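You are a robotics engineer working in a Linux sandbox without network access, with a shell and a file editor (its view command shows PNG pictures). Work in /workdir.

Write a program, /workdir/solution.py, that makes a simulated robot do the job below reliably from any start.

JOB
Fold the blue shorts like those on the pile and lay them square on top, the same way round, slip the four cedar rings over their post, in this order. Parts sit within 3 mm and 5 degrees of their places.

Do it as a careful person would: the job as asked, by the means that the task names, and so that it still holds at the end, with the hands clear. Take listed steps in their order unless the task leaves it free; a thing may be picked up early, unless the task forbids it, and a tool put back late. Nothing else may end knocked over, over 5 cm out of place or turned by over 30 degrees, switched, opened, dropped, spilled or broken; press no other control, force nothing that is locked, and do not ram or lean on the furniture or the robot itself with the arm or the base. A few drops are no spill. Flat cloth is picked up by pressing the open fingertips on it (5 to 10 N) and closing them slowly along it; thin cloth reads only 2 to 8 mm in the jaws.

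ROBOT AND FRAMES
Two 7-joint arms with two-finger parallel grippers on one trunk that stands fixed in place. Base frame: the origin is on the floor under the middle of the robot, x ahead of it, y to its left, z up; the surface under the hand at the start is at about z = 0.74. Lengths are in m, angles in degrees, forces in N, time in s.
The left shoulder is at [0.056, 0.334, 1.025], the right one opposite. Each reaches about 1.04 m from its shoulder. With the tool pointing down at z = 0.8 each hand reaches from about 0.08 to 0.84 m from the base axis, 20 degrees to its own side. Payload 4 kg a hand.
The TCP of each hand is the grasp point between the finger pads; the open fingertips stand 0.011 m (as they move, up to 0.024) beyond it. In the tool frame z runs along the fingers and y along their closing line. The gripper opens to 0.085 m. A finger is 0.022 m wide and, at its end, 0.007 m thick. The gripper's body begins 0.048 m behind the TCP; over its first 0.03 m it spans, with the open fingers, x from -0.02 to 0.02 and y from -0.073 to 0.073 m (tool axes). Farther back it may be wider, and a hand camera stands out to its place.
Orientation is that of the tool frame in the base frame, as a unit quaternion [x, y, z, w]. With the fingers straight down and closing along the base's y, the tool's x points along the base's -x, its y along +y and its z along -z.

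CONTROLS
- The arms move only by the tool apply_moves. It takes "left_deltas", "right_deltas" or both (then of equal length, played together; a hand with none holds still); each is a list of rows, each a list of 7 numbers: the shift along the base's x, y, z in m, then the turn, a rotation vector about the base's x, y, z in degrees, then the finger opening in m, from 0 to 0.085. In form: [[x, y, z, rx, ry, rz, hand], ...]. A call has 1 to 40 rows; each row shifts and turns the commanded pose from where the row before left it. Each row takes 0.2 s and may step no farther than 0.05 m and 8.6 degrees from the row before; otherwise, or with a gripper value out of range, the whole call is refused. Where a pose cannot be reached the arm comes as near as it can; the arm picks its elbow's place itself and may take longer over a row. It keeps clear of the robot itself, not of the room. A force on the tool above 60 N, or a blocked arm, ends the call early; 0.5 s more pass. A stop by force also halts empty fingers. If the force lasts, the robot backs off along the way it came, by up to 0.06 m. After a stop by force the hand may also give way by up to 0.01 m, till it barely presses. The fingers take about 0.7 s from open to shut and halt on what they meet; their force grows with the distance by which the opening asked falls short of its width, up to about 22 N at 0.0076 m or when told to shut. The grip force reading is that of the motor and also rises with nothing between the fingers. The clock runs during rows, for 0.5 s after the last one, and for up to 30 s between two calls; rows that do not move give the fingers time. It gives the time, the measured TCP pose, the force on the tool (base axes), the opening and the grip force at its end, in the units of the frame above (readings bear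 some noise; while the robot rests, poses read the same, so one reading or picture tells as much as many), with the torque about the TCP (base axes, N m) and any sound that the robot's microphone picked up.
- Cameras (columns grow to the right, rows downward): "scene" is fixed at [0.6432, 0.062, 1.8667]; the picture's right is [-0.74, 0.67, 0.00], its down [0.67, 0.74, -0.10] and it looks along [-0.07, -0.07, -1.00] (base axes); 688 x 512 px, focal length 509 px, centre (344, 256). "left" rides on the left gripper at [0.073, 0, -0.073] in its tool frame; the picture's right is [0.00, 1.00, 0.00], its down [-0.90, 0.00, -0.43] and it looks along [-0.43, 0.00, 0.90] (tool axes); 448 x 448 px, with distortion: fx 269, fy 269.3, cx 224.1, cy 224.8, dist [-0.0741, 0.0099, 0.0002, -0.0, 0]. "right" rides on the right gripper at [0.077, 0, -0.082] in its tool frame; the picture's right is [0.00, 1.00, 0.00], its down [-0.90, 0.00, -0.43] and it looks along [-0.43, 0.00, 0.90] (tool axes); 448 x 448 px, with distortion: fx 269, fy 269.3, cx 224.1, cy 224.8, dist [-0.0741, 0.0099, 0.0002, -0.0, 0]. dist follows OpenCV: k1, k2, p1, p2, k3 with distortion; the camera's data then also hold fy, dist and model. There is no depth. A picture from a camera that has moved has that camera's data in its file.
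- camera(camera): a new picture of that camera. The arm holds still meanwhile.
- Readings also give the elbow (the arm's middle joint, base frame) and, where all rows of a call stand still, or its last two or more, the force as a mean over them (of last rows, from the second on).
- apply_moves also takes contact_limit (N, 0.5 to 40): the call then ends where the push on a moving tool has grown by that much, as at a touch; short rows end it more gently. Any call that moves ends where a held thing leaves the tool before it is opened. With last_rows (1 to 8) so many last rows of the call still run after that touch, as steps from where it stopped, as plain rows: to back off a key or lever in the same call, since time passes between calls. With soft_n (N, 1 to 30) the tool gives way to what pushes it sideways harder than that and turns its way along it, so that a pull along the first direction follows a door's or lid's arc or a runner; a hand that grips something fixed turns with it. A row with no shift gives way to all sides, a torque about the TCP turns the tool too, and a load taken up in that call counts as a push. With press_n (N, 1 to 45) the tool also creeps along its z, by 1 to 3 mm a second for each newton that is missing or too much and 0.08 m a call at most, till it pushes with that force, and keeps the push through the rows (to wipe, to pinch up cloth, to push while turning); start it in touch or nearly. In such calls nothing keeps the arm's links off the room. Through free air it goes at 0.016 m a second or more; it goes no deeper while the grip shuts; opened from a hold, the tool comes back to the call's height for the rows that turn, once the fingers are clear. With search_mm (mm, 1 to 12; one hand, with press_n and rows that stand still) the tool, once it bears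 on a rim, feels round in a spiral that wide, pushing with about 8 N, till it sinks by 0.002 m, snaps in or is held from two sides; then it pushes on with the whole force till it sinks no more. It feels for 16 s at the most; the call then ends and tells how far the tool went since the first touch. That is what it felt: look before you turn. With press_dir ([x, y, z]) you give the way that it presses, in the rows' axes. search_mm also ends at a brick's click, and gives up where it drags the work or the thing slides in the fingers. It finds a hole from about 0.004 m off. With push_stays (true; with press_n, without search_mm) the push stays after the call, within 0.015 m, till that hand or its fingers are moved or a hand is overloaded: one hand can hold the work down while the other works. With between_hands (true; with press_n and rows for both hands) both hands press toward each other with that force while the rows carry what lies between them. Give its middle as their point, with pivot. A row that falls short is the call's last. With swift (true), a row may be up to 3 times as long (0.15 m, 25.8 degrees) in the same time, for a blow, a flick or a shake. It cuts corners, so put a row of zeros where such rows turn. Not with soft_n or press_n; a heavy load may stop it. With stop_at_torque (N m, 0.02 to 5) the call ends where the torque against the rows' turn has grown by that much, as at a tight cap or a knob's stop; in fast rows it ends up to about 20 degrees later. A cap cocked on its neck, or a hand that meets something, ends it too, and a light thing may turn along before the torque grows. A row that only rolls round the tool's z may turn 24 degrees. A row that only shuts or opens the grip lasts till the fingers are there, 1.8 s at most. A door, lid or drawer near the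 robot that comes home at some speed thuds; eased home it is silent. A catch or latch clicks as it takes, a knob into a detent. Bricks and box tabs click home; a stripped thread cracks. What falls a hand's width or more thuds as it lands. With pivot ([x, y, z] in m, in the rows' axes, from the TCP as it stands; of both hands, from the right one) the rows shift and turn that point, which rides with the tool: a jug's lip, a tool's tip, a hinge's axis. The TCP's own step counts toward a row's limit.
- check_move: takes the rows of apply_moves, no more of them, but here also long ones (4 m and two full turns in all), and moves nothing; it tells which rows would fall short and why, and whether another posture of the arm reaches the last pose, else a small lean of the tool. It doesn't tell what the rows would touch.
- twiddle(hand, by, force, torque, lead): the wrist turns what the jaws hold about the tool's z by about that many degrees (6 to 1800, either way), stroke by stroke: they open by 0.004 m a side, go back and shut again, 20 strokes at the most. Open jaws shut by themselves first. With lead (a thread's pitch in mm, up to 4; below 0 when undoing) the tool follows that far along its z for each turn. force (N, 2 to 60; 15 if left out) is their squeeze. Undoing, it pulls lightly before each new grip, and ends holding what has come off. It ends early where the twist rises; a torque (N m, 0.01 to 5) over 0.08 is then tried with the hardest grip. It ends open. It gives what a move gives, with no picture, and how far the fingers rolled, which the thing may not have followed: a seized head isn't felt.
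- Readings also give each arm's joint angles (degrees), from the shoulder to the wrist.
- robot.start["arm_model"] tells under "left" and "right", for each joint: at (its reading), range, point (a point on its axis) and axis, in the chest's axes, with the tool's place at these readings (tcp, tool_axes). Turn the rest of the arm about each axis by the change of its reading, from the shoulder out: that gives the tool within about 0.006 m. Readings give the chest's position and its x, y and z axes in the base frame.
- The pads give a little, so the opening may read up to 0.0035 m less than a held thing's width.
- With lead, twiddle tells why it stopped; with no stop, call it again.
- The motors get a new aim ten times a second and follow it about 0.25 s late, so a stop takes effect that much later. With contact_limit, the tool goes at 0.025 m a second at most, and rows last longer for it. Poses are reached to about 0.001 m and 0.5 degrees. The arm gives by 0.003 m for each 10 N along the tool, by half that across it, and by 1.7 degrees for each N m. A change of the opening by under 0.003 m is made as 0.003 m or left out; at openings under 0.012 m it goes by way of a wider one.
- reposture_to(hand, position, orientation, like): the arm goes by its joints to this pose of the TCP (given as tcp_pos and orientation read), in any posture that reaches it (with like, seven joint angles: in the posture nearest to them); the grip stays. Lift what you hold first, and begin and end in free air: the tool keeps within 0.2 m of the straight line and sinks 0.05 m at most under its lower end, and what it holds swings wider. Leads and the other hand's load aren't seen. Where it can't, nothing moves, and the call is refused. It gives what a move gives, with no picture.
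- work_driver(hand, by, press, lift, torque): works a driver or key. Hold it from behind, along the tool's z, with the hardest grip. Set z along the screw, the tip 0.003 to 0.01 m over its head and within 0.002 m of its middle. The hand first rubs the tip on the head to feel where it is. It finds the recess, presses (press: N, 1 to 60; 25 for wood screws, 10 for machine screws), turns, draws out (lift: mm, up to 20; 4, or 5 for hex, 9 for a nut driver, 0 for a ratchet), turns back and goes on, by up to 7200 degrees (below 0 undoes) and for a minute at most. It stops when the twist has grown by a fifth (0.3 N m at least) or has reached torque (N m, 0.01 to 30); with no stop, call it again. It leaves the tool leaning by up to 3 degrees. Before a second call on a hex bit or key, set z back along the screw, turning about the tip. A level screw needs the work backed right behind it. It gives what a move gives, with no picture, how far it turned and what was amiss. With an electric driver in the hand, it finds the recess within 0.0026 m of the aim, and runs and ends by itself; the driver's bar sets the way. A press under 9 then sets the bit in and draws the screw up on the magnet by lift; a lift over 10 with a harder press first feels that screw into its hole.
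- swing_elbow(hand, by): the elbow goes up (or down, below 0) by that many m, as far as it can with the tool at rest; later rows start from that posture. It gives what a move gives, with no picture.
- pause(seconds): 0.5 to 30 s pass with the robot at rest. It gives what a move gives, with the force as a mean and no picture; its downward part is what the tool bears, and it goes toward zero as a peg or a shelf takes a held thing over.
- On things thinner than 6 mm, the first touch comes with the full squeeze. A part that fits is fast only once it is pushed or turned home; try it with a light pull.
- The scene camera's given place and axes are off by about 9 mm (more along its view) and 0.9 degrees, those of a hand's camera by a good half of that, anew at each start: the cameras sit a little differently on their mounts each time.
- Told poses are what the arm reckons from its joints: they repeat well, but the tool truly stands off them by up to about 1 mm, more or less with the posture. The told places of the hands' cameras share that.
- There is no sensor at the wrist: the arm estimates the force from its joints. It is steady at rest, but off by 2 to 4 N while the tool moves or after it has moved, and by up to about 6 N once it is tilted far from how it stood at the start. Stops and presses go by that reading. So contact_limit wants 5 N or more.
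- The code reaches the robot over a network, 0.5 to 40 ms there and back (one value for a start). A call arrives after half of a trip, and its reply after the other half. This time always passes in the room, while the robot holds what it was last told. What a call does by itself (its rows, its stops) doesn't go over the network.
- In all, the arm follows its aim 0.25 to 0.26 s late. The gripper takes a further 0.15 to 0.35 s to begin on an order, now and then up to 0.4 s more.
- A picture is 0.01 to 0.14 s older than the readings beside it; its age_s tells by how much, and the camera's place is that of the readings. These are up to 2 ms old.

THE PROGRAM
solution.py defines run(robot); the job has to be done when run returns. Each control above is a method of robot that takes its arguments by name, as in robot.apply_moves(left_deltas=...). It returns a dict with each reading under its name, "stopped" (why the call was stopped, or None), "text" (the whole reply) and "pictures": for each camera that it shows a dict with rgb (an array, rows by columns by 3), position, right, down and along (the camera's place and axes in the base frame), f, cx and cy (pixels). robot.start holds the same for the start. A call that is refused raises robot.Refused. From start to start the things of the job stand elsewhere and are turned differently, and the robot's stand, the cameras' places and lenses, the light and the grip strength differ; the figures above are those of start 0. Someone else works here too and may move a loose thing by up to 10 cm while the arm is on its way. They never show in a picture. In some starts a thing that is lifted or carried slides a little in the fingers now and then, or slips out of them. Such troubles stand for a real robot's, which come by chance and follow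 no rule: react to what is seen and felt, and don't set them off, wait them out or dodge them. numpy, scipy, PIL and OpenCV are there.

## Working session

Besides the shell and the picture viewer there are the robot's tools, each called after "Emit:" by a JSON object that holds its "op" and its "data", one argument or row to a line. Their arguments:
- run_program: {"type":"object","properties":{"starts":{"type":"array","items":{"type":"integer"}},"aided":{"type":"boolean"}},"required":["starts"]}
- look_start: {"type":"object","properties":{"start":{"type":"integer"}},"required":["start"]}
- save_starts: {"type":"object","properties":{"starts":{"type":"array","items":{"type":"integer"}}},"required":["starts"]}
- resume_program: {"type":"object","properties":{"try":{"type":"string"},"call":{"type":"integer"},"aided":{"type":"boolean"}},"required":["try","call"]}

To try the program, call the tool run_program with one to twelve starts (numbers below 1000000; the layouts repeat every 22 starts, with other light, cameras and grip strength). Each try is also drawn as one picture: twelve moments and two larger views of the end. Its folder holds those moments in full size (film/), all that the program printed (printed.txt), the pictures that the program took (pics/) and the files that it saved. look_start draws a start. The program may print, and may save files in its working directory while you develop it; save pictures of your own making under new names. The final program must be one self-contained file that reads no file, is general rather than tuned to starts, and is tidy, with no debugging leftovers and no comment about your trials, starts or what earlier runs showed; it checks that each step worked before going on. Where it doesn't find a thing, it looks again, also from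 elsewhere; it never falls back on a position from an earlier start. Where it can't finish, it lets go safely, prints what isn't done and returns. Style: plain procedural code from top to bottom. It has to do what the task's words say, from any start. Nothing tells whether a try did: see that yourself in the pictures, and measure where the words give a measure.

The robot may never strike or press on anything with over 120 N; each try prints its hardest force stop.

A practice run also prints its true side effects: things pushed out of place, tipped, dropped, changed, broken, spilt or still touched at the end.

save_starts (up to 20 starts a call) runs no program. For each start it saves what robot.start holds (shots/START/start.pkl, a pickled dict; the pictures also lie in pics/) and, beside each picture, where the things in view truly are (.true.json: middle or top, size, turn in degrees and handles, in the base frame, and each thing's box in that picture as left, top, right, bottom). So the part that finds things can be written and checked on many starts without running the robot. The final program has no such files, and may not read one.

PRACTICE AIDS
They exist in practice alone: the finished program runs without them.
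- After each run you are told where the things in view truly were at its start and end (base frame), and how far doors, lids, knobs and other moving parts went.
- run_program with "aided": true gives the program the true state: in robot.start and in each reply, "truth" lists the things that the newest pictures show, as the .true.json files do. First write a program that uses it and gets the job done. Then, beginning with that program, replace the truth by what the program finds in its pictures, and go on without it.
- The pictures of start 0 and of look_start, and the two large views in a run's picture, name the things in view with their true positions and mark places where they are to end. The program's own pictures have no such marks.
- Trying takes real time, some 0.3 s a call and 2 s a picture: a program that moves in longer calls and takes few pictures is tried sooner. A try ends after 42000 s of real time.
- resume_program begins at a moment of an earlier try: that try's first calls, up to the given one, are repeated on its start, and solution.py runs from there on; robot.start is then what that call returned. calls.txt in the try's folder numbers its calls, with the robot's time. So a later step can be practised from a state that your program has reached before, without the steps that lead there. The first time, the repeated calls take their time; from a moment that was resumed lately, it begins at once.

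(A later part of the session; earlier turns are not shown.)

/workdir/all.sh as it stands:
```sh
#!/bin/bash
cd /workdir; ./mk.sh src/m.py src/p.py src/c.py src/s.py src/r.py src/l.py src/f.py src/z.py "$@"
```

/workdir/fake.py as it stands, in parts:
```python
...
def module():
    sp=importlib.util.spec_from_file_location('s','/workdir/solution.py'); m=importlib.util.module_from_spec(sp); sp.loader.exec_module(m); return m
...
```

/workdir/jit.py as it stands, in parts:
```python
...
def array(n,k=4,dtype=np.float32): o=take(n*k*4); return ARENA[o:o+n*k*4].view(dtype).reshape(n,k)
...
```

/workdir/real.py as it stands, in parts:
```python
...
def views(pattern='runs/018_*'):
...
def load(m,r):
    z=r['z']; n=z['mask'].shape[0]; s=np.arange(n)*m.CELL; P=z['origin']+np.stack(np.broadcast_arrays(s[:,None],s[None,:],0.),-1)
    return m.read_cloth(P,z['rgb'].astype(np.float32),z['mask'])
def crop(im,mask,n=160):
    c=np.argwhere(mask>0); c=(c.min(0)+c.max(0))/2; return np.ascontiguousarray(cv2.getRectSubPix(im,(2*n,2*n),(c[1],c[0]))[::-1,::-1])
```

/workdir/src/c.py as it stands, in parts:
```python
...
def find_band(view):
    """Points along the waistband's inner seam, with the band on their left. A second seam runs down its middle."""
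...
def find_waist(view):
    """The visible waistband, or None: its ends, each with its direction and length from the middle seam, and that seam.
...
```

```bash
cd /workdir && cat t6.py real.py t3.py && cat sim.py lab.py
```

```text
import sys,real,cv2,numpy as np,time
from fake import module
from multiprocessing import Pool
m=module(); V=real.views()
def draw(v,name):
    s=v['shade']; hp=s-cv2.GaussianBlur(s,(0,0),4); g=np.clip(150+hp*400+(s-np.median(s[v['mask']>0]))*80,0,255); g[v['mask']==0]=235
    im=cv2.cvtColor(g.astype(np.uint8),cv2.COLOR_GRAY2BGR); px=lambda p:tuple(int(round(x)) for x in ((p-v['points'][0,0])/m.CELL)[1::-1])
    m.now['pile']=(np.array([9,9,0.]),m.way(0)); w=m.find_waist(v); t=''
    for p,i,q in m.find_corners(v,w): cv2.circle(im,px(p-.012*i),int(2+5*abs(q)),(0,170,0) if q>=0 else (200,0,200),-1)
    if w:
        for e in w['ends']: cv2.circle(im,px(e['point']),4,(0,0,255),-1); t+=f" {e['length']:.3f}"
        if w['seam']: cv2.line(im,px(w['seam'][0]),px(w['seam'][0]+.1*w['seam'][1]),(255,0,0),2)
        if w['whole']:
            t+=' WHOLE'; L=w['seam'] and m.find_legs(v,*w['seam'])
            for p in L or []: cv2.circle(im,px(p),4,(255,100,0),-1)
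    im=cv2.resize(real.crop(im,v['mask'],155),(200,200),interpolation=cv2.INTER_AREA); cv2.putText(im,f"{name} {t}",(2,12),0,.38,(0,0,200),1,cv2.LINE_AA); return im
def job(k): return draw(real.load(m,V[k]),V[k]['name'])
if __name__=='__main__':
    a,b=int(sys.argv[1]),int(sys.argv[2]); ims=[job(k) for k in range(a,min(b,len(V))) if V[k]['name'] not in '2.9 2.10 9.6 9.7 9.8 9.9 15.9 15.10 8.8 8.10 20.9 20.10 15.7 14.8 14.9 14.10 17.5 17.7 3.7 3.8 3.10'.split()]
    ims+=[ims[0]*0]*(-len(ims)%8); cv2.imwrite('v/a.png',np.vstack([np.hstack(ims[k:k+8]) for k in range(0,len(ims),8)]))
import glob,re,numpy as np,cv2,pickle
def views(pattern='runs/018_*'):
    out=[]
    for d in sorted(glob.glob('/workdir/'+pattern)):
        for l in open(d+'/log.txt'):
            g=re.match(r'VIEW (\d+) pic (\d+) ([\d.]+) (\{.*\})',l)
            if g and glob.glob(f'{d}/v{int(g[1]):02d}.npz'):
                z=np.load(f'{d}/v{int(g[1]):02d}.npz')
                if z['origin'][2]<.76: out.append(dict(name=d.split('start')[-1]+'.'+g[1],d=d,k=int(g[1]),pic=int(g[2]),truth=eval(g[4]),z=z))
    return out
def load(m,r):
    z=r['z']; n=z['mask'].shape[0]; s=np.arange(n)*m.CELL; P=z['origin']+np.stack(np.broadcast_arrays(s[:,None],s[None,:],0.),-1)
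    return m.read_cloth(P,z['rgb'].astype(np.float32),z['mask'])
def crop(im,mask,n=160):
    c=np.argwhere(mask>0); c=(c.min(0)+c.max(0))/2; return np.ascontiguousarray(cv2.getRectSubPix(im,(2*n,2*n),(c[1],c[0]))[::-1,::-1])
import sys,real,cv2,numpy as np
from fake import module
m=module(); V=real.views(); ims=[]
a,b=int(sys.argv[1]),int(sys.argv[2])
for r in V[a:b]:
    v=real.load(m,r); s=v['shade']; hp=s-cv2.GaussianBlur(s,(0,0),4); g=np.clip(150+hp*500+(s-np.median(s[v['mask']>0]))*80,0,255); g[v['mask']==0]=235
    im=cv2.cvtColor(real.crop(g.astype(np.uint8),v['mask'],150),cv2.COLOR_GRAY2BGR); im=cv2.resize(im,(256,256),interpolation=cv2.INTER_AREA); cv2.putText(im,f"{r['name']} {v['area']:.3f}",(2,12),0,.45,(0,0,200),1,cv2.LINE_AA); ims.append(im)
ims+=[ims[0]*0]*(-len(ims)%6); cv2.imwrite('v/a.png',np.vstack([np.hstack(ims[k:k+6]) for k in range(0,len(ims),6)]))
# stand-in world with my own cloth model, driven by the real program
import sys,os,time,pickle,numpy as np,cv2
from scipy.spatial.transform import Rotation as Rot
import cloth as C
from world import World,PILES,TAB
from fake import Fake,module
UP=np.array([0,0,1.])
class Sim(World):
    def __init__(s,st,m,**kw):
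        super().__init__(st,m); s.cloth=('none',0,0); s.c=C.Cloth(**kw); s.att={h:{} for h in m.HANDS}; s.awake=0; s.film=[]; s.filming=0; s.simt=0; s.toponly=False; s.quiet=False
        s.c.box(0,s.O+s.A*.36+.64*UP,s.A,(.36,.8,.1)); o,a=s.pile; l=m.leftward(a)
        s.c.box(1,o+a*.13-l*.093+.74*UP,a,(.13,.093,.031),.004); s.c.box(2,o+a*.095-l*.145+.74*UP,a,(.095,.145,.03),.004)
        s.cur={h:s.state(h) for h in m.HANDS}; s.hist={h:[] for h in m.HANDS}
    def flag(s,kind,v):
        if not s.quiet: s.warn[kind]=round(max(s.warn.get(kind,0),float(v)),3)
    def state(s,h):
        """fingertip frames as 14 numbers"""
        p,R=s.pose(h); g=s.op[h]; M=R.as_matrix(); t=p+M[:,2]*s.m.tip_length(g); return np.r_[t,M.T.ravel(),g]
    def tips(s,q):
        M=q[3:12].reshape(3,3); return [q[:3]+k*(max(q[12],s.wad)/2+.001)*M[1] for k in (1,-1)],M
    wad=.008; inner=True; rim=np.float32([(0,.178),(.04,.186),(.15,.24),(.26,.27),(.46,.285),(.46,.03),(.28,0),(.46,-.03),(.46,-.285),(.26,-.27),(.15,-.24),(.04,-.186),(0,-.178)])*1e3
    def advance(s,goal,T):
        c=s.c; n=int(round(T/.008)); first=dict(s.cur)
        for h in goal: s.hist[h]=s.hist[h][-30:] or [first[h]]*30
        for j in range(n):
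            att=[]
            for h in goal:
                H=s.hist[h]; H.append(first[h]+(goal[h]-first[h])*(j+1)/n); a,b=np.mean(H[-26:-1],0),np.mean(H[-25:],0); A=s.att[h]
                if b[12]>a[12]+1e-6 and b[12]>.012 and A and a[12]>s.least[h]+.004: A.clear()
                ta,Ma=s.tips(a); tb,Mb=s.tips(b)
                for f in (0,1):
                    low=tb[f]-Mb[0]*.01*np.clip(4*Mb[0,2],-1,1)
                    if f not in A and b[12]>.008 and (b[12]<a[12]-1e-6 or abs(b[12]-a[12])<1e-7 and np.linalg.norm((b-a)[:2])>2e-4 and low[2]<s.floor(low)+.003) and low[2]<s.floor(low)+.012:
                        pts=[]
                        for u in ((-.009,0,.009) if abs(Mb[0,2])<.3 else np.array([.01,.003])*-np.sign(Mb[0,2])):
                            hit=c.under(tb[f]+u*Mb[0]); hit=hit[-1:] if s.toponly else hit
                            pts+=[[k,w,Mb@(c.at(k,w)-tb[f]),np.array([u,0,-.001-.0022*i])] for i,(k,w,z) in enumerate(hit)]
                        if pts: A[f]=pts; s.least=getattr(s,'least',{}); s.least[h]=b[12]
                    if f==1 and len(A)==2 and A[0] and A[1] and not getattr(s,'seen',{}).get(h) is A[1]:
                        s.seen={**getattr(s,'seen',{}),h:A[1]}; uv=[np.mean([w@c.uv[c.T[k]] for k,w,_,_ in A[g][-1:]],0) for g in (0,1)]
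                        d=[cv2.pointPolygonTest(s.rim,(float(u[0]*1e3),float(u[1]*1e3)),True) for u in uv]
                        if not (min(uv[0][0],uv[1][0])>.3 and uv[0][1]*uv[1][1]<0): A[int(np.argmin(d)) if not s.inner else int(np.argmax([np.linalg.norm(t-c.x.mean(0)) for t in tb]))]=[]
                    if f in A and b[12]>.05 and tb[f][2]>s.floor(low)+.02: del A[f]
                    for pt in A.get(f,()):
                        o=pt[2]; pt[2]=o+np.clip(pt[3]-o,-.0008,.0008); att.append((pt[0],pt[1],ta[f]+o@Ma,tb[f]+pt[2]@Mb))
                if A: s.least[h]=min(s.least[h],b[12])
            if att: s.awake=60
            if s.awake:
                c.step(att); s.simt+=.008
                if not att: s.awake=s.awake-1 if np.percentile(abs(c.v),98)<.01 or s.awake<30 else s.awake-.15; s.awake=max(s.awake,0)
                if s.filming and int(s.simt/s.filming)>len(s.film): s.film.append(c.x.copy())
        s.cur=dict(goal)
    def floor(s,p):
        o,a=s.pile; return .74+.031*(s.m.depth_in(p,o,a,(0,.26),(-.29,0))>0)
    def check(s):
        World.check(s) if not s.quiet else 0
        g={h:s.state(h) for h in s.m.HANDS}
        if s.jump: s.cur=g; s.hist={h:[] for h in g}
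        else: s.advance(g,.2+(5*max(abs(g[h][12]-s.cur[h][12]) for h in g) if max(np.linalg.norm(g[h][:3]-s.cur[h][:3]) for h in g)<.012 else 0))
    jump=False
    def apply_moves(s,**k):
        World.apply_moves(s,**k); s.advance(s.cur,.5)
        for h in s.m.HANDS:
            if h in s.held and s.held[h][0] is None: s.r[h+'_finger_gap']=.006 if s.att[h] else 0.
        return s.r
    def reposture_to(s,**k):
        s.jump=True; r=World.reposture_to(s,**k); s.jump=False; s.advance(s.cur,1.5); return r
    def camera(s,camera):
        r=World.camera(s,camera); pic=r['pictures'][camera]; m=s.m
        if camera!='scene':
            eye,ax=m.mounted(dict(pic,camera=camera),s.mount[camera]); K=np.array([[pic['f'],0,pic['cx']],[0,pic['fy'],pic['cy']],[0,0,1]]); q=(s.c.x-eye)@ax.T
            if q[:,2].min()>.05 and (abs(q[:,:2]/q[:,2:]).max(1)).min()<.95:
                def proj(P):
                    q=(P-eye)@ax.T; xy=np.clip(q[:,:2]/q[:,2:],-1.5,1.5); r=(xy*xy).sum(1,keepdims=True); return xy*(1+pic['dist'][0]*r+pic['dist'][1]*r*r)*K[[0,1],[0,1]]+K[:2,2]-.5
                pic['rgb']=cv2.GaussianBlur(s.c.draw(pic['rgb'],proj,eye),(0,0),.5)
        return r
    def mark(s,u,v):
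        d=np.linalg.norm(s.c.uv-[u,v],axis=1); return s.c.x[d<d.min()+1e-6].mean(0).astype(float)
    def shot(s,label='',size=200,half=.33,c=None,pile=False,x=None):
        x=s.c.x.astype(float) if x is None else x; c=(x.min(0)+x.max(0))/2 if c is None else c; im=s.c.top(c,half,size,x)
        if pile: cv2.polylines(im,[np.round(size/2-size/2/half*(s.m.placed(s.m.FOLDED,*s.pile)[:,1::-1]-c[1::-1])).astype(np.int32)],True,(255,0,0),1)
        im=np.ascontiguousarray(im[...,::-1]); cv2.putText(im,label,(2,11),0,.38,(0,0,200),1,cv2.LINE_AA); return im
    def side(s,look,size=200,half=.33,x=None):
        x=s.c.x.astype(float) if x is None else x; c=(x.min(0)+x.max(0))/2; look=np.asarray(look,float); look/=np.linalg.norm(look); r=np.cross(look,UP); r/=np.linalg.norm(r); d=np.cross(look,r)
        im=np.zeros((size,size,3),np.uint8)+np.uint8(235); return np.ascontiguousarray(s.c.draw(im,lambda p:size/2+size/2/half*np.c_[(p-c)@r,(p-c)@d],c-50*look,x)[...,::-1])
def setup(st,**kw):
    """program module and world, as after the survey and with rings and post out of the way"""
    m=module(); w=Sim(st,m,**kw); m.log=lambda *a:0; m.begin(w); m.now.update(table=(m.at(w.O,.74),w.A),pile=(m.at(w.pile[0],.74),w.pile[1]),things=[],looked='left',mount=dict(w.mount)); w.rings=[]; w.post=np.array([9,9,0.]); w.c.flat((9,9),(1,0,0))
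    for h in m.HANDS: m.rest(h)
    return m,w
def grid(ims,n): ims=ims+[ims[0]*0]*(-len(ims)%n); cv2.imwrite('/workdir/v/a.png',np.vstack([np.hstack(ims[k:k+n]) for k in range(0,len(ims),n)]))
from sim import *
from multiprocessing import Pool
KINDS=[dict(bend=.02,mu=.5,squash=1),dict(bend=.022,mu=.3,squash=.3),dict(bend=.026,mu=.6,squash=.5),dict(bend=.03,mu=.35,squash=1)]
_M={}
def lab(kind,st=6):
    m,w=setup(st,**KINDS[kind]); w.quiet=True; w.c.box(0,(0,0,.64),(1,0,0),(3,3,.1)); return m,w
def put(w,x,o,a):
    """place a stored state (canonical frame: x ahead) """
    l=np.cross(UP,a); w.c.x[:]=o*[1,1,0]+x[:,:1]*a+x[:,1:2]*l+x[:,2:]*UP; w.c.v[:]=0
def get(w,o,a):
    x=w.c.x.astype(float)-o*[1,1,0]; return np.c_[x@a,x@np.cross(UP,a),x[:,2]]
def cached(name,f):
    p=f'/workdir/cache/{name}.pkl'; os.makedirs('/workdir/cache',exist_ok=True)
    if not os.path.exists(p): pickle.dump(f(),open(p,'wb'))
    return pickle.load(open(p,'rb'))
def view(m,w,half=.45):
    c=w.c.x.mean(0).astype(float); P=m.grid(m.at(c,.745),half,m.CELL); mask=np.zeros(P.shape[:2],np.uint8); q=np.round((w.c.x[:,:2]-P[0,0,:2])/m.CELL*8).astype(np.int32)[:,::-1]
    for t in w.c.T: cv2.fillConvexPoly(mask,q[t],1,8,3)
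    return m.read_cloth(P,np.zeros(P.shape,np.float32),mask)
def strip(kind):
    def f():
        m,w=lab(kind); D=m.unit(np.array([.392,.92,0])); N=np.array([.56,-.126,.745]); w.c.flat(N,D); w.c.settle(); m.now['halving']={h:m.plan_halving(h) for h in m.HANDS}
        m.halve(N,[w.mark(.46,.03),w.mark(.46,-.03)]); o,a,_=m.fit_shape(view(m,w),m.HALVED,[m.heading(w.mark(.28,0)-w.mark(0,0))]); return get(w,o,a)
    return cached(f'strip{kind}',f)
def judge(m,w,o=None,a=None):
    v=view(m,w,.35)
    if o is None: o,a,_=m.fit_shape(v,m.FOLDED,[m.heading(w.mark(0,0)-w.mark(.24,0))])
    T=m.placed(m.evenly(m.FOLDED,.004),o,a); short=m.sample(v,'distance',T).max(); x=get(w,o,a); poly=np.float32(m.FOLDED*[1e3,-1e3])
    out=max(-cv2.pointPolygonTest(poly,(float(p[0]),float(p[1])),True) for p in x[:,:2]*1e3)/1e3
    e=np.array([-x[:,0].min(),x[:,0].max()-.26,x[:,1].max(),-x[:,1].min()-.294]); return dict(short=short,out=out,edges=e,top=x[:,2].max(),rough=np.percentile(x[:,2],90))
def txt(j): return f"s{j['short']*100:.1f} o{j['out']*100:.1f} z{j['top']*100-74:.1f} "+','.join(f'{e*100:.0f}' for e in j['edges'])
def pmap(f,jobs):
    with Pool(2) as p: return p.map(f,jobs,1)
def packet(kind):
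    def f():
        x=strip(kind); m,w=lab(kind); o,a=np.array([.35,.22,.74]),np.array([1.,0,0]); put(w,x,o,a); m.fold_across(view(m,w),o,a); o,a,_=m.fit_shape(view(m,w),m.FOLDED,[0]); return get(w,o,a)
    return cached(f'packet{kind}',f)
def setpile(w,o,a):
    l=np.cross(UP,a); w.pile=(o*[1,1,0],a); w.m.now['pile']=(o,a); w.c.box(1,w.pile[0]+a*.13-l*.093+.74*UP,a,(.13,.093,.031),.004); w.c.box(2,w.pile[0]+a*.095-l*.145+.74*UP,a,(.095,.145,.03),.004)
```

```bash
cd /workdir && cat cloth.py world.py; wc -l jit.py fake.py; cat x4.py
```

```text
# my own rough cloth model (position-based), for screening moves
import numpy as np,cv2
from jit import *
def mesh(layers,rows=19,cols=10):
    xs=np.linspace(0,.46,rows); kc=int(np.argmin(abs(xs-.28))); ids={}; uv=[]; T=[]; panel=[]; lay=[]
    def vid(L,side,r,c):
        seam=c==cols-1 or (c==0 and r>=kc); key=(0 if seam else L,0 if c==0 and r<=kc else side,r,c)
        if key not in ids:
            ids[key]=len(uv); a=np.interp(xs[r],[xs[kc],.46],[0,.03]); b=np.interp(xs[r],[0,.04,.15,.26,.46],[.178,.186,.24,.27,.285]); uv.append((xs[r],side*(a+(b-a)*c/(cols-1)))); lay.append((layers-1)/2 if seam else L)
        return ids[key]
    for L in range(layers):
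        for side in (1,-1):
            for r in range(rows-1):
                for c in range(cols-1):
                    q=[vid(L,side,r+a,c+b) for a,b in ((0,0),(1,0),(1,1),(0,1))]; q=q if (r+c)%2 else q[1:]+q[:1]
                    T+=[(q[0],q[1],q[2]),(q[0],q[2],q[3])]; panel+=[L,L]
    return np.array(uv),np.array(lay),np.array(T),np.array(panel)
M=3000; X,P,V=array(M),array(M),array(M); EI,EF=array(3*M,2,np.int32),array(3*M,1); BI,BF=array(3*M,4,np.int32),array(3*M,8); CM=60000
CI,CF=array(CM,4,np.int32),array(CM,12); AI,AF=array(400,4,np.int32),array(400,12); BOX=array(3,20); PAR=array(1,12); CNT=array(1,12,np.int32)
SI,SB,TI,TB=array(3*M,4,np.int32),array(3*M,8),array(3*M,8,np.int32),array(3*M,8)
nV,nE,nB,nC,nA,nS,nT=[I(off(CNT)+4*k) for k in range(7)]; par=lambda k:lds(PAR,0,k)  # dt,h,mu_cloth,damp,margin,squash
@kernel
def substeps():
  for _ in Loop(0,nS):
    dt=par(0); g=dt*(0,0,-9.81,0); damp=par(3)
    for i in Loop(0,nV): x=ld(X,i); st(P,i,x); st(X,i,x+(ld(V,i)*damp+g)*dt)
    for e in Loop(0,nB):
        ix=[ldi(BI,e,k) for k in range(4)]; x=[ld(X,i) for i in ix]; w=[lds(BF,e,k) for k in range(4)]; c=(x[0]*w[0]+x[1]*w[1]+(x[2]*w[2]+x[3]*w[3]))*lds(BF,e,4)
        for i,a,b in zip(ix,x,w): st(X,i,a-c*b)
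    for e in Loop(0,nA):
        ix=[ldi(AI,e,k) for k in range(3)]; x=[ld(X,i) for i in ix]; w=[lds(AF,e,k) for k in range(3)]; t=ld(AF,e,4)+ld(AF,e,8); st(AF,e,t,4); c=(t-x[0]*w[0]-x[1]*w[1]-x[2]*w[2])*lds(AF,e,3)
        for i,a,b in zip(ix,x,w): st(X,i,a+c*b)
    sq=par(5)
    for e in Loop(0,nE):
        i,j=ldi(EI,e,0),ldi(EI,e,1); a,b=ld(X,i),ld(X,j); d=b-a; k=.5-.5*lds(EF,e,0)/sqrt(dot(d,d)+1e-12); c=d*fmax(k,k*sq); st(X,i,a+c); st(X,j,b-c)
    mu=par(2)
    for e in Loop(0,nC):
        ix=[ldi(CI,e,k) for k in range(4)]; x=[ld(X,i) for i in ix]; w=[lds(CF,e,k) for k in range(4)]; n=ld(CF,e,4); d=x[0]*w[0]+x[1]*w[1]+(x[2]*w[2]+x[3]*w[3]); depth=par(1)-dot(d,n)
        with If(depth>0):
            depth=fmin(depth,.0003); t=d-(ld(P,ix[0])*w[0]+ld(P,ix[1])*w[1]+(ld(P,ix[2])*w[2]+ld(P,ix[3])*w[3])); t=t-n*dot(t,n)
            c=(n*depth-t*fmin(1,mu*depth/sqrt(dot(t,t)+1e-18)))*lds(CF,e,8)
            for i,a,b in zip(ix,x,w): st(X,i,a+c*b)
    for i in Loop(0,nV):
        for b in range(3):
            x=ld(X,i); d=x-ld(BOX,b,0); ax,ay=ld(BOX,b,4),ld(BOX,b,8); q=dot(d,ax)*(1,0,0,0)+dot(d,ay)*(0,1,0,0)+d*(0,0,1,0); hf=ld(BOX,b,12); q=q-fmax(fmin(q,hf),-hf); dd=dot(q,q); r=lds(BOX,b,16)
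            with If(dd<r*r):
                l=sqrt(dd+1e-14); n=(q.lane(0)*ax+q.lane(1)*ay+q*(0,0,1,0))/l; depth=r-l; t=x-ld(P,i); t=t-n*dot(t,n); st(X,i,x+n*depth-t*fmin(1,lds(BOX,b,17)*depth/sqrt(dot(t,t)+1e-18)))
        st(V,i,(ld(X,i)-ld(P,i))/dt)
def contact(ix,w,n,d):
    dist=dot(d,n); s=sign(dist)
    with If(dist*s<par(1)+par(4),nC<CM):
        for k in range(4): sti(CI,nC,k,ix[k])
        st(CF,nC,w); st(CF,nC,n*s,4); st(CF,nC,1/dot4(w,w),8); nC.inc()
def pairs(f):
    for t in Loop(0,nT):
        lo,hi=ld(TB,t,0),ld(TB,t,4)
        for s in Loop(ldi(TI,t,4),ldi(TI,t,5)):
            with If(allge(fmin(hi-ld(SB,s,0),ld(SB,s,4)-lo),val(0))): f(t,s)
@kernel
@(lambda f:lambda:pairs(f))
def find_vt(t,s):
    ix=[ldi(SI,s,0)]+[ldi(TI,t,k) for k in range(3)]
    with If(*[ix[0].ne(j) for j in ix[1:]]):
        p,a,b,c=[ld(X,i) for i in ix]; u,v,d=b-a,c-a,p-a; n=cross(u,v); nn=dot(n,n)+1e-20; wb=dot(cross(d,v),n)/nn; wc=dot(cross(u,d),n)/nn; wa=1-wb-wc
        with If(fmin(wa,fmin(wb,wc))>-.06): contact(ix,(1,0,0,0)-wa*(0,1,0,0)-wb*(0,0,1,0)-wc*(0,0,0,1),n/sqrt(nn),d)
@kernel
@(lambda f:lambda:pairs(f))
def find_ee(t,s):
    ix=[ldi(SI,s,0),ldi(SI,s,1),ldi(TI,t,0),ldi(TI,t,1)]
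    with If(*[i.ne(j) for i in ix[:2] for j in ix[2:]]):
        p,q,a,b=[ld(X,i) for i in ix]; u,v,d=q-p,b-a,p-a; n=cross(u,v); nn=dot(n,n)
        with If(nn>dot(u,u)*dot(v,v)*.02):
            e=-dot(cross(d,v),n)/nn; f=-dot(cross(d,u),n)/nn
            with If(fmin(fmin(e,1-e),fmin(f,1-f))>.0): contact(ix,(1,0,-1,0)+e*(-1,1,0,0)+f*(0,0,1,-1),n/sqrt(nn),d)
class Cloth:
    def __init__(s,layers=2,bend=.02,h=.0022,mu=.5,mu_table=.6,mu_pile=.7,drag=3,dt=.001,squash=1.,rows=19,cols=10,every=8,band=2):
        s.uv,s.lay,s.T,s.panel=mesh(layers,rows,cols); s.n=len(s.uv); s.dt,s.h,s.every,s.mus=dt,h,every,(mu_table,mu_pile,mu_pile); adj={}
        for t,L in zip(s.T,s.panel):
            for k in range(3): adj.setdefault((*sorted((t[k],t[k-1])),L),[]).append(t[k-2])
        s.E=np.array(sorted({k[:2] for k in adj})); s.E=s.E[np.random.RandomState(0).permutation(len(s.E))]; EI[:len(s.E)]=s.E; s.rest=EF[:len(s.E),0]=np.linalg.norm(s.uv[s.E[:,0]]-s.uv[s.E[:,1]],axis=1)
        B=np.array([(*k[:2],*o) for k,o in adj.items() if len(o)==2]); B=B[np.random.RandomState(0).permutation(len(B))]; a,b,c,d=s.uv[B].transpose(1,0,2); cr=lambda u,v:abs(u[:,0]*v[:,1]-u[:,1]*v[:,0]); cot=lambda u,v:(u*v).sum(1)/cr(u,v)
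        c1,c2,c3,c4=cot(b-a,c-a),cot(b-a,d-a),cot(a-b,c-b),cot(a-b,d-b); K=np.c_[c3+c4,c1+c2,-c1-c3,-c2-c4]; area=(cr(b-a,c-a)+cr(b-a,d-a))/2
        k=bend**3*9.81/area/(.213*layers/s.n)*np.where(a[:,0]+b[:,0]<.07,band,1); BI[:len(B)]=B; BF[:len(B),:4]=K; BF[:len(B),4]=1/((K*K).sum(1)+1/(k*dt*dt))
        CNT[0,:7]=s.n,len(s.E),len(B),0,0,every,0; PAR[0,:6]=dt,h,mu,1-drag*dt,.004,squash; s.x,s.v=X[:s.n,:3],V[:s.n,:3]; s.v[:]=0; s.grips={}
        for b in range(3): s.box(b,(9,9,0),(1,0,0),(.1,.1,.1))
        s.box(0,(0,0,.64),(1,0,0),(3,3,.1))
    def box(s,b,c,ax,half,r=.006): BOX[b,:3]=c; BOX[b,4:7]=ax; BOX[b,8:11]=-ax[1],ax[0],0; BOX[b,12:15]=np.array(half)-r; BOX[b,16:18]=r+s.h/2,s.mus[b]
    def flat(s,o,down): down=np.asarray(down,float); s.x[:]=np.r_[o[:2],.74]+s.uv[:,:1]*down+s.uv[:,1:]*np.cross([0,0,1],down); s.x[:,2]+=s.h*(.5+s.lay); s.v[:]=0
    def detect(s):
        CNT[0,3]=0; x=X[:s.n]; vr=s.v-s.v.mean(0); PAR[0,4]=mg=np.clip(1.5*np.sqrt((vr*vr).sum(1).max())*s.dt*s.every,.001,.008); r=(s.h+mg)*np.float32([1,1,1,0]); ax=np.ptp(s.x,axis=0).argmax()
        o=np.argsort(x[:,ax]); SI[:s.n,0]=o; SB[:s.n,:4]=SB[:s.n,4:]=xo=x[o]; a,b,c=x[s.T.T]; n=len(s.T); TI[:n,:3]=s.T; TB[:n,:4]=lo=np.minimum(np.minimum(a,b),c)-r; TB[:n,4:]=hi=np.maximum(np.maximum(a,b),c)+r
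        TI[:n,4]=np.searchsorted(xo[:,ax],lo[:,ax]); TI[:n,5]=np.searchsorted(xo[:,ax],hi[:,ax]); CNT[0,6]=n; find_vt()
        a,b=x[s.E.T]; lo,hi=np.minimum(a,b)-r/2,np.maximum(a,b)+r/2; o=np.argsort(lo[:,ax]); n=len(o); lo,hi=lo[o],hi[o]; SI[:n,:2]=TI[:n,:2]=s.E[o]; SB[:n,:4]=TB[:n,:4]=lo; SB[:n,4:]=TB[:n,4:]=hi
        TI[:n,4]=np.arange(1,n+1); TI[:n,5]=np.searchsorted(lo[:,ax],hi[:,ax]); CNT[0,6]=n; find_ee()
    def under(s,p):
        """(triangle, weights, height) of every layer over a point of the plane, bottom first"""
        a,b,c=s.x[s.T.T].astype(float); u,v,d=b-a,c-a,np.asarray(p)[:2]-a[:,:2]; cr=lambda u,v:u[:,0]*v[:,1]-u[:,1]*v[:,0]; D=cr(u,v)+1e-15; w=np.c_[0*D,cr(d,v)/D,cr(u,d)/D]; w[:,0]=1-w.sum(1)
        return sorted([(k,w[k],w[k]@s.x[s.T[k],2]) for k in np.nonzero(w.min(1)>=0)[0]],key=lambda h:h[2])
    def at(s,k,w): return w@s.x[s.T[k]]
    def step(s,att=()):
        """att: (triangle, weights, from, to) for each held point"""
        s.detect(); n=CNT[0,4]=len(att)
        if n: k,w,a,b=map(np.array,zip(*att)); AI[:n,:3]=s.T[k]; AF[:n,:3]=w; AF[:n,3]=.8/(w*w).sum(1); AF[:n,4:7]=a; AF[:n,8:11]=(b-a)/s.every
        substeps()
    def settle(s,t=1.5):
        for k in range(int(t/s.dt/s.every)):
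            s.step()
            if k>10 and np.percentile(abs(s.v),99)<.004: break
    def draw(s,im,proj,eye,x=None):
        """z-buffer-free painter's picture with seams; proj maps points to pixels"""
        x=s.x.astype(float) if x is None else x
        if not hasattr(s,'sub'):
            W=np.array([[[1,0,0],[.5,.5,0],[.5,0,.5]],[[.5,.5,0],[0,1,0],[0,.5,.5]],[[.5,0,.5],[0,.5,.5],[0,0,1]],[[.5,.5,0],[0,.5,.5],[.5,0,.5]]]); s.sub=np.einsum('aij,bjk->abik',W,W).reshape(16,3,3)
            s.suv=np.einsum('aij,tjk->taik',s.sub,s.uv[s.T]).reshape(-1,3,2)
        q=np.einsum('aij,tjk->taik',s.sub,x[s.T]).reshape(-1,3,3); px=proj(q.reshape(-1,3)).reshape(-1,3,2); H,Wd=im.shape[:2]
        n=np.cross(x[s.T[:,1]]-x[s.T[:,0]],x[s.T[:,2]]-x[s.T[:,0]]); n/=np.linalg.norm(n,axis=1,keepdims=True)+1e-12; dep=np.linalg.norm(q-eye,axis=-1); ids=np.full((H,Wd),-1,np.int32); pi=np.round(px*8).astype(np.int32)
        for k in np.argsort(-dep.mean(1)): cv2.fillConvexPoly(ids,pi[k],int(k),8,3)
        yy,xx=np.nonzero(ids>=0); k=ids[yy,xx]; a=px[k]; u,v,d=a[:,1]-a[:,0],a[:,2]-a[:,0],np.c_[xx,yy]-a[:,0]; cr=lambda u,v:u[:,0]*v[:,1]-u[:,1]*v[:,0]; D=cr(u,v)+1e-9; w=np.clip(np.c_[0*D,cr(d,v)/D,cr(u,d)/D],-1,2); w[:,0]=1-w.sum(1)
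        uv=(w[...,None]*s.suv[k]).sum(1); nn=n[k//16]; nn*=np.sign(((eye-q[k,0])*nn).sum(1))[:,None]; sh=.5+.5*np.clip(nn@[.3,.25,.92],0,1); z=np.full((H,Wd),.74,np.float32); z[yy,xx]=(w*q[k,:,2]).sum(1)
        sh*=np.clip(1-35*np.maximum(cv2.GaussianBlur(z,(0,0),2.5)-z,0)[yy,xx],.55,1); line=lambda d:np.exp(-(d/.002)**2)
        sh*=1-.22*np.maximum.reduce([line(uv[:,0]-.04),line(uv[:,1])*(uv[:,0]<.28),.6*line(uv[:,0]-.44)]); im[yy,xx]=(sh[:,None]*[75,100,165]).astype(np.uint8); return im
    def top(s,c=None,half=.33,size=220,x=None):
        x=s.x.astype(float) if x is None else x; c=(x.min(0)+x.max(0))/2 if c is None else np.asarray(c); k=size/2/half; im=np.zeros((size,size,3),np.uint8)+np.uint8([215,205,185])
        return s.draw(im,lambda p:size/2-k*(p[:,1::-1]-c[1::-1]),np.r_[c[:2],50],x)
if __name__=='__main__':
    import time; c=Cloth(); c.flat((.5,0),(1,0,0)); t=time.time(); c.settle(); print(c.n,CNT[0,:6],time.time()-t,c.x[:,2].min(),c.x[:,2].max())
    A=[(k,w,c.at(k,w)) for k,w,_ in c.under((.52,.15))]; ims=[c.top()]; t=time.time(); f=lambda j:np.array([.1,-.2,.25])*j*.008
    for j in range(250): c.step([(k,w,p+f(j),p+f(j+1)) for k,w,p in A])
    print(time.time()-t,CNT[0,3],(np.linalg.norm(c.x[c.E[:,0]]-c.x[c.E[:,1]],axis=1)/c.rest).max()); ims.append(c.top()); t=time.time(); c.settle(2); print(time.time()-t,CNT[0,3],c.x[:,2].max(),abs(c.v).max()); t=time.time(); ims.append(c.top()); print(time.time()-t); cv2.imwrite('v/a.png',np.hstack(ims)[...,::-1])
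# a drawn stand-in world, for dry runs of the whole program
import sys,os,pickle,json,glob,importlib.util,time,numpy as np,cv2
from scipy.spatial.transform import Rotation as Rot
from fake import Fake,module,truth0
from util import loadpic,ortho
TAB={0:(0,.43),1:(0,.46),2:(44,.56),3:(-45,.516),4:(0,.416),6:(0,.42),7:(44,.52),8:(0,.42),9:(0,.46),10:(-45,.504),11:(0,.42),13:(45,.568),14:(45,.5),15:(0,.42),16:(0,.42),17:(0,.42),19:(0,.42),20:(-45,.516),21:(0,.42)}
PILES=pickle.load(open('/workdir/piles.pkl','rb'))
def sprite(run,k,origin,hd,flip=False):
    p=loadpic(sorted(glob.glob(f'/workdir/runs/{run}/pics/*scene.png'))[k]); im=ortho(p,origin,.6,.002,.745,hd); f=im.astype(float)
    m=((f[...,2]-f[...,0])/(f.sum(-1)+20)>.08).astype(np.uint8); n,l,st,_=cv2.connectedComponentsWithStats(cv2.morphologyEx(m,cv2.MORPH_OPEN,np.ones((7,7)))); m=l==1+st[1:,4].argmax() if k>1 else l==l[300,300]
    return (im[:,::-1],m[:,::-1]) if flip else (im,m)
SPR={'heap':sprite('015_start11',1,(.687,-.011),0),'open':sprite('015_start231',3,(.53,0),180),'flat':sprite('015_start11',5,(.745,-.12),-90)}
class World(Fake):
    def __init__(s,st,m):
        super().__init__(st); s.m=m; T=truth0(st); a,d=TAB[st]; s.A=m.way(a); s.L=m.leftward(s.A); heap=m.at(np.array([t for t in T if t['name']=='blue shorts'][0]['centre']))
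        s.O=s.A*d+s.L*(heap@s.L); s.cloth=('heap',heap,s.A); s.pile=(m.at(np.r_[PILES[st][0][:2],0]),m.way(PILES[st][1])); s.rings=[]
        for t in T:
            if t['name']=='ring post': s.post=m.at(np.array(t['centre']),.7475)
            if t['name']=='cedar ring' and all(m.span(np.array(t['centre']),r)>.01 for r in s.rings): s.rings.append(m.at(np.array(t['centre']),.7475))
        for u,v in ((.06,-.3),(.07,.5),(.45,.3),(.06,-.55)):
            p=m.at(s.O+s.A*u+s.L*v,.7475)
            if len(s.rings)<4 and all(m.span(p,r)>.1 for r in s.rings+[s.post]): s.rings.append(p)
        s.held={}; s.warn={}; s.op={'left':.085,'right':.085}; s.pics=0
        s.mount={h:np.random.RandomState(st+k).randn(6)*[.003,.003,.012,.006,.006,.006] for k,h in enumerate(m.HANDS)}
        u,v=np.meshgrid(np.arange(448)+.5,np.arange(448)+.5); p=s.start['pictures']['left']; s.rays={}
        for h in m.HANDS:
            p=s.start['pictures'][h]; K=np.array([[p['f'],0,p['cx']],[0,p['fy'],p['cy']],[0,0,1]]); xy=cv2.undistortPoints(np.dstack([u,v]).reshape(-1,1,2),K,np.array(p['dist'])).reshape(448,448,2); s.rays[h]=np.dstack([xy,np.ones((448,448))])
    def pose(s,h): return np.array(s.r[h+'_tcp_pos']),Rot.from_quat(s.r[h+'_orientation'])
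    def flag(s,kind,v):
        who=[f.function for f in __import__('inspect').stack(0) if f.function in ('open_out','spread','halve','fold_across','stack','shift','thread','calibrate','look','scan','drag')][-1:]
        k=(kind,*who); s.warn[k]=round(max(s.warn.get(k,0),float(v)),3)
        if kind!='j7': s.m.log('WARN',k,float(v),*[(s.pose(h)[0],round(s.m.lean_of(s.pose(h)[1])),round(s.m.yaw_of(s.pose(h)[1]))) for h in s.m.HANDS])
    def check(s):
        m=s.m; pts={}
        for h in m.HANDS:
            p,R=s.pose(h); sl=m.slack(h,p,R); z=R.apply(m.UP)
            if sl<-.008: s.flag('reach',-sl)
            low=.74-(p[2]-m.hangs_below(R,s.op[h]))
            if low>.006 and m.depth_in(p,s.O,s.A,(0,.72),(-.8,.8)): s.flag('low',low)
            if (p-s.O)@s.A>.65: s.flag('wall',(p-s.O)@s.A)
            if abs(m.posture(h,p,R)[6])>165: s.flag('j7',abs(m.posture(h,p,R)[6]))
            w=p-.3095*z; e=m.shoulder(h)+m.elbow_for(w-m.shoulder(h)); pts[h]=np.vstack([np.linspace(p-.03*z,w,6),np.linspace(w,e,5)])
        d=np.linalg.norm(pts['left'][:,None]-pts['right'],axis=-1).min()
        if d<.15: s.flag('close',.15-d)
    def apply_moves(s,left_deltas=None,right_deltas=None,**kw):
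        m=s.m; D={h:d for h,d in (('left',left_deltas),('right',right_deltas)) if d}; assert len({len(d) for d in D.values()})==1 and len(list(D.values())[0])<=40
        for k in range(len(list(D.values())[0])):
            t=s.r['time_s']; Fake.apply_moves(s,**{h+'_deltas':[d[k]] for h,d in D.items()}); s.r['time_s']=t+.2
            for h,d in D.items():
                p,R=s.pose(h); g=s.op[h]=d[k][6]
                if h in s.held:
                    o,off,w=s.held[h]
                    if o is not None: o[:]=p+R.apply(off)
                    if g>w+.003: del s.held[h]
                else:
                    for o,w,z in [(r,.042,0) for r in s.rings]+[(s.post,.011,.055)]:
                        if g<w and np.linalg.norm(o+z*m.UP-p)<.03: s.held[h]=(o,R.inv().apply(o-p),w)
                    if g<.006 and h not in s.held: s.held[h]=(None,0,.006)
                s.r[h+'_finger_gap']=s.held[h][2] if h in s.held else g
            s.check()
        s.r['time_s']=round(s.r['time_s']+.5,1); return s.r
    def reposture_to(s,**k):
        r=Fake.reposture_to(s,**k); s.check(); return r
    def camera(s,camera):
        m=s.m; pic=dict(s.start['pictures'][camera]); s.pics+=1
        if camera!='scene':
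            p,R=s.pose(camera); ax=R.apply([[0,1,0],[-.9018,0,-.432],[-.432,0,.9018]]); pic.update(position=p+R.apply([.075,0,-.078]),right=ax[0],down=ax[1],along=ax[2])
            eye,ax=m.mounted(dict(pic,camera=camera),s.mount[camera]); ray=(s.rays[camera]@ax).astype(np.float32); ray[...,2]=np.minimum(ray[...,2],-.01)
            hit=lambda z: eye+ray*((z-eye[2])/ray[...,2:]); im=np.zeros((448,448,3),np.uint8)+np.uint8([110,112,115]); P=hit(.74)
            im[m.depth_in(P,s.O,s.A,(0,.72),(-.8,.8))>0]=(215,205,185)
            def poly(shape,o,a,zs):
                if eye[2]<.8: return
                for z in zs:
                    Q=m.at(m.placed(m.evenly(shape,.01),m.at(o),a),z); c=(Q-eye)@ax.T
                    if c[:,2].min()<.03 or abs(c[:,:2]/c[:,2:]).max()>2: continue
                    uv=cv2.projectPoints(c,np.zeros(3),np.zeros(3),np.array([[pic['f'],0,pic['cx']],[0,pic['fy'],pic['cy']],[0,0,1]]),np.array(pic['dist']))[0]-.5
                    cv2.fillPoly(im,[np.round(uv*16).astype(np.int32)],col,cv2.LINE_AA,4)
            col=(75,100,160); poly(m.FOLDED,*s.pile,(.74,.755,.77)); kind,o,a=s.cloth
            if kind in SPR:
                P=hit(.745); mx,my=(300-((P-o)@m.leftward(a))/.002-.5).astype(np.float32),(300-((P-o)@a)/.002-.5).astype(np.float32)
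                k=cv2.remap(SPR[kind][1].astype(np.uint8),mx,my,cv2.INTER_NEAREST)>0; im[k]=cv2.remap(np.ascontiguousarray(SPR[kind][0]),mx,my,cv2.INTER_LINEAR)[k]
            elif kind!='none': poly(getattr(m,kind),o,a,(.74,.748))
            circ=m.way(np.arange(0,360,10))[:,:2]; col=(205,150,80); poly(circ*.042,s.post,s.A,s.post[2]+np.linspace(-.0075,.0075,4))
            for r in s.rings: col=(160,70,50); poly(circ*.021,r,s.A,r[2]+np.linspace(-.0075,.0075,4))
            pic['rgb']=cv2.GaussianBlur(im,(0,0),.5)
        return {'pictures':{camera:pic},'text':'','stopped':None}
if __name__=='__main__':
  for st in map(int,sys.argv[1:]):
    d=f'/tmp/x_start{st}'; os.system(f'rm -rf {d}'); os.makedirs(d); os.chdir(d); m=module(); w=World(st,m); t=time.time(); out=[]
    def wrap(name,after):
        f=getattr(m,name)
        def g(*a):
            r=f(*a); after(*a); return r
        setattr(m,name,g)
    def laid(lead,plan,width,lengths):
        c,p,f=plan; p=m.at(p); kind='HALVED' if min(lengths.values())<.3 else {'heap':'open'}.get(w.cloth[0],'flat')
        w.cloth=(kind,p+f*.01+m.leftward(f)*.23,-m.leftward(f)) if kind=='HALVED' else (kind,p,f)
        out.append(f"{kind}:{lead[0]} c{c:.2f} u{(p-w.O)@w.A:.2f} v{(p-w.O)@w.L:.2f} h{m.wrap(m.heading(f)-m.heading(w.A)):.0f}")
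    wrap('lay',laid); wrap('fold_across',lambda v,o,a:setattr(w,'cloth',('FOLDED',o+a*.265,a))); wrap('stack',lambda *a:setattr(w,'cloth',('none',0,0)))
    wrap('drag',lambda p,g:(out.append('drag'),setattr(w,'cloth',(w.cloth[0],w.cloth[1]+m.at(g-p),w.cloth[2]))))
    m.run(w)
    print(st,*out,sep=' | '); print('   ',w.warn,'rings',[round(float(m.span(r,w.post))*1000,1) for r in w.rings],'pile',np.round(m.span(m.now['pile'][0],w.pile[0]),4),f"t={w.r['time_s']} pics={w.pics} cpu={time.time()-t:.0f}",flush=True)
  71 jit.py
  31 fake.py
 102 total
from lab import *
def job(A):
    kind,V=A; x=packet(kind); m,w=lab(kind); PO,PA=np.array([.6,-.2,.74]),np.array([1.,0,0]); setpile(w,PO,PA); B=V.get('B',.04); mid=V.get('mid',.132); G=PO+B*PA-mid*m.leftward(PA)
    if V['t']=='hang': o,a=np.array([.6,.2,.74]),PA
    else: a=m.way(90); o=G+PA*.16+a*.25-mid*np.array([1,0,0])
    put(w,x,o,a); v=view(m,w); f=m.leave(v,o+.1*a-mid*m.leftward(a),-a); h='right'; R=m.upright(m.heading(a)-90); m.grip_level=lambda *k:R; m.reaching=lambda h,p,r:r
    m.grip({h:m.grip_way(h,f,a,B+.02,B,10)}); p0=m.position(h); tip=lambda p,z:m.at(p,z+.024); R0=m.orientation(h); ims=[]
    if V['t']=='hang':
        L=.26-B+.015; z0=.772+.012
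        m.move({h:[(tip(p0+.03*a,.84),),(tip(p0+.1*a,z0+L),),(tip(G+.12*PA,z0+L),),(tip(G+V['far']*PA,z0+L),)]}); ims.append(w.side(PA,half=.22,size=160))
        m.move({h:[(tip(G+V['far']*PA*s,z0+L*z),) for s,z in V['path']]},step=V.get('step',.048))
    else:
        z=.772+V['z']; P=G+PA*V['L']; m.move({h:[(tip(p0-.02*a,z),),(tip(P-a*V['L'],z),)]}); ims.append(w.shot('',half=.22,size=160,pile=True))
        m.move({h:[(tip(P-m.way(90-t)*V['L'],z if t<90 else .784),m.turn(UP,-t)*R0) for t in np.linspace(0,90,7)[1:]]})
    m.let_go({h:-PA}); j=judge(m,w,PO,PA); return np.hstack(ims+[w.shot(txt(j),half=.22,pile=True,size=160)])
P0=((.8,.8),(.55,.5),(.3,.24),(.12,.07),(0,0))
Vs=[dict(t='hang',far=.255,path=P0),dict(t='hang',far=.17,path=((.95,.8),(.7,.45),(.35,.15),(0,0))),dict(t='hang',far=.22,path=P0,B=.065),dict(t='hang',far=.32,path=((.8,.6),(.5,.25),(.25,.07),(0,0))),
    dict(t='drag',z=.025,L=.15),dict(t='drag',z=.07,L=.15)]
pmap(packet,range(4)); grid(pmap(job,[(k,V) for V in Vs for k in range(4)]),4)
```

```bash
cd /workdir && cat t4.py && cat > t7.py <<'EOF'
import sys,real,cv2,numpy as np,time
from fake import module
from multiprocessing import Pool
m=module(); V={v['name']:v for v in real.views(sys.argv[1] if sys.argv[1].startswith('runs') else 'runs/018_*')}
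def draw(name):
    v=real.load(m,V[name]); k=2
    s=v['shade']; hp=s-cv2.GaussianBlur(s,(0,0),4); g=np.clip(150+hp*500+(s-np.median(s[v['mask']>0]))*80,0,255); g[v['mask']==0]=235
    im=cv2.cvtColor(g.astype(np.uint8),cv2.COLOR_GRAY2BGR); px=lambda p:tuple(int(round(x)) for x in ((p-v['points'][0,0])/m.CELL)[1::-1])
    b=m.find_band(v); w=m.find_waist(v); t=''
    if b is not None:
        for p in b[::4]: cv2.circle(im,px(p),1,(0,200,0),-1)
    if w:
        for e in w['ends']: cv2.circle(im,px(e['point']),3,(0,0,255),-1); t+=f" {e['length']:.3f}"
        if w['seam']: cv2.circle(im,px(w['seam'][0]),3,(255,0,0),-1); cv2.circle(im,px(w['seam'][0]+.1*w['seam'][1]),2,(255,0,0),-1)
        t+=' WHOLE'*w['whole']
    for p in (V[name]['truth'].get('own_corners') or [])[2:]: cv2.circle(im,px(np.array(p)),4,(0,200,255),1)
    im=cv2.resize(real.crop(im,v['mask'],160),(380,380),interpolation=cv2.INTER_CUBIC); cv2.putText(im,f"{name} {t}",(2,12),0,.45,(0,0,200),1,cv2.LINE_AA); return im
if __name__=='__main__':
    with Pool(2) as p: ims=p.map(draw,[a for a in sys.argv[1:] if a in V])
    ims+=[ims[0]*0]*(-len(ims)%4); cv2.imwrite('v/a.png',np.vstack([np.hstack(ims[k:k+4]) for k in range(0,len(ims),4)]))
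EOF
export OMP_NUM_THREADS=1; ./all.sh; time python t7.py 20.4 3.4 15.4 6.4 6.6 8.6 14.5 3.9 14.7 8.4 9.4 15.5
```

```text
import sys,real,cv2,numpy as np,pickle
from fake import module
m=module(); V={r['name']:r for r in real.views()}; ims=[]
for n in sys.argv[1:]:
    r=V[n]; d=pickle.load(open(f"{r['d']}/s{r['pic']:03d}.pkl",'rb')); m.now['mount']={d['pic']['camera']:d['mount']}; v=real.load(m,r); c=(v['edge'].min(0)+v['edge'].max(0))/2; half=np.ptp(v['edge'],axis=0).max()/2+.02; cell=half/250
    P=m.grid(c,half,cell); rgb,_=m.colours(d['pic'],P,False); s=np.log(rgb.sum(-1)+20); hp=s-cv2.GaussianBlur(s,(0,0),.008/cell); g=np.clip(140+hp*400+(s-np.median(s[m.blue(rgb)]))*120,0,255)
    im=cv2.cvtColor(g.astype(np.uint8)[:500,:500],cv2.COLOR_GRAY2BGR)
    for k,p in enumerate(r['truth']['own_corners']+[r['truth']['neck']]):
        q=((np.array(p[:2])-P[0,0,:2])/cell).astype(int); cv2.circle(im,(int(q[1]),int(q[0])),4,[(0,160,0),(0,160,0),(0,0,255),(0,0,255),(255,0,0)][k],-1)
    im=np.ascontiguousarray(im[::-1,::-1]); cv2.putText(im,n,(2,12),0,.45,(0,0,200),1,cv2.LINE_AA); ims.append(im); print(n,r['truth'])
ims+=[ims[0]*0]*(-len(ims)%3); cv2.imwrite('v/a.png',np.vstack([np.hstack(ims[k:k+3]) for k in range(0,len(ims),3)]))
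real	0m7.908s
user	0m14.335s
sys	0m0.264s
```

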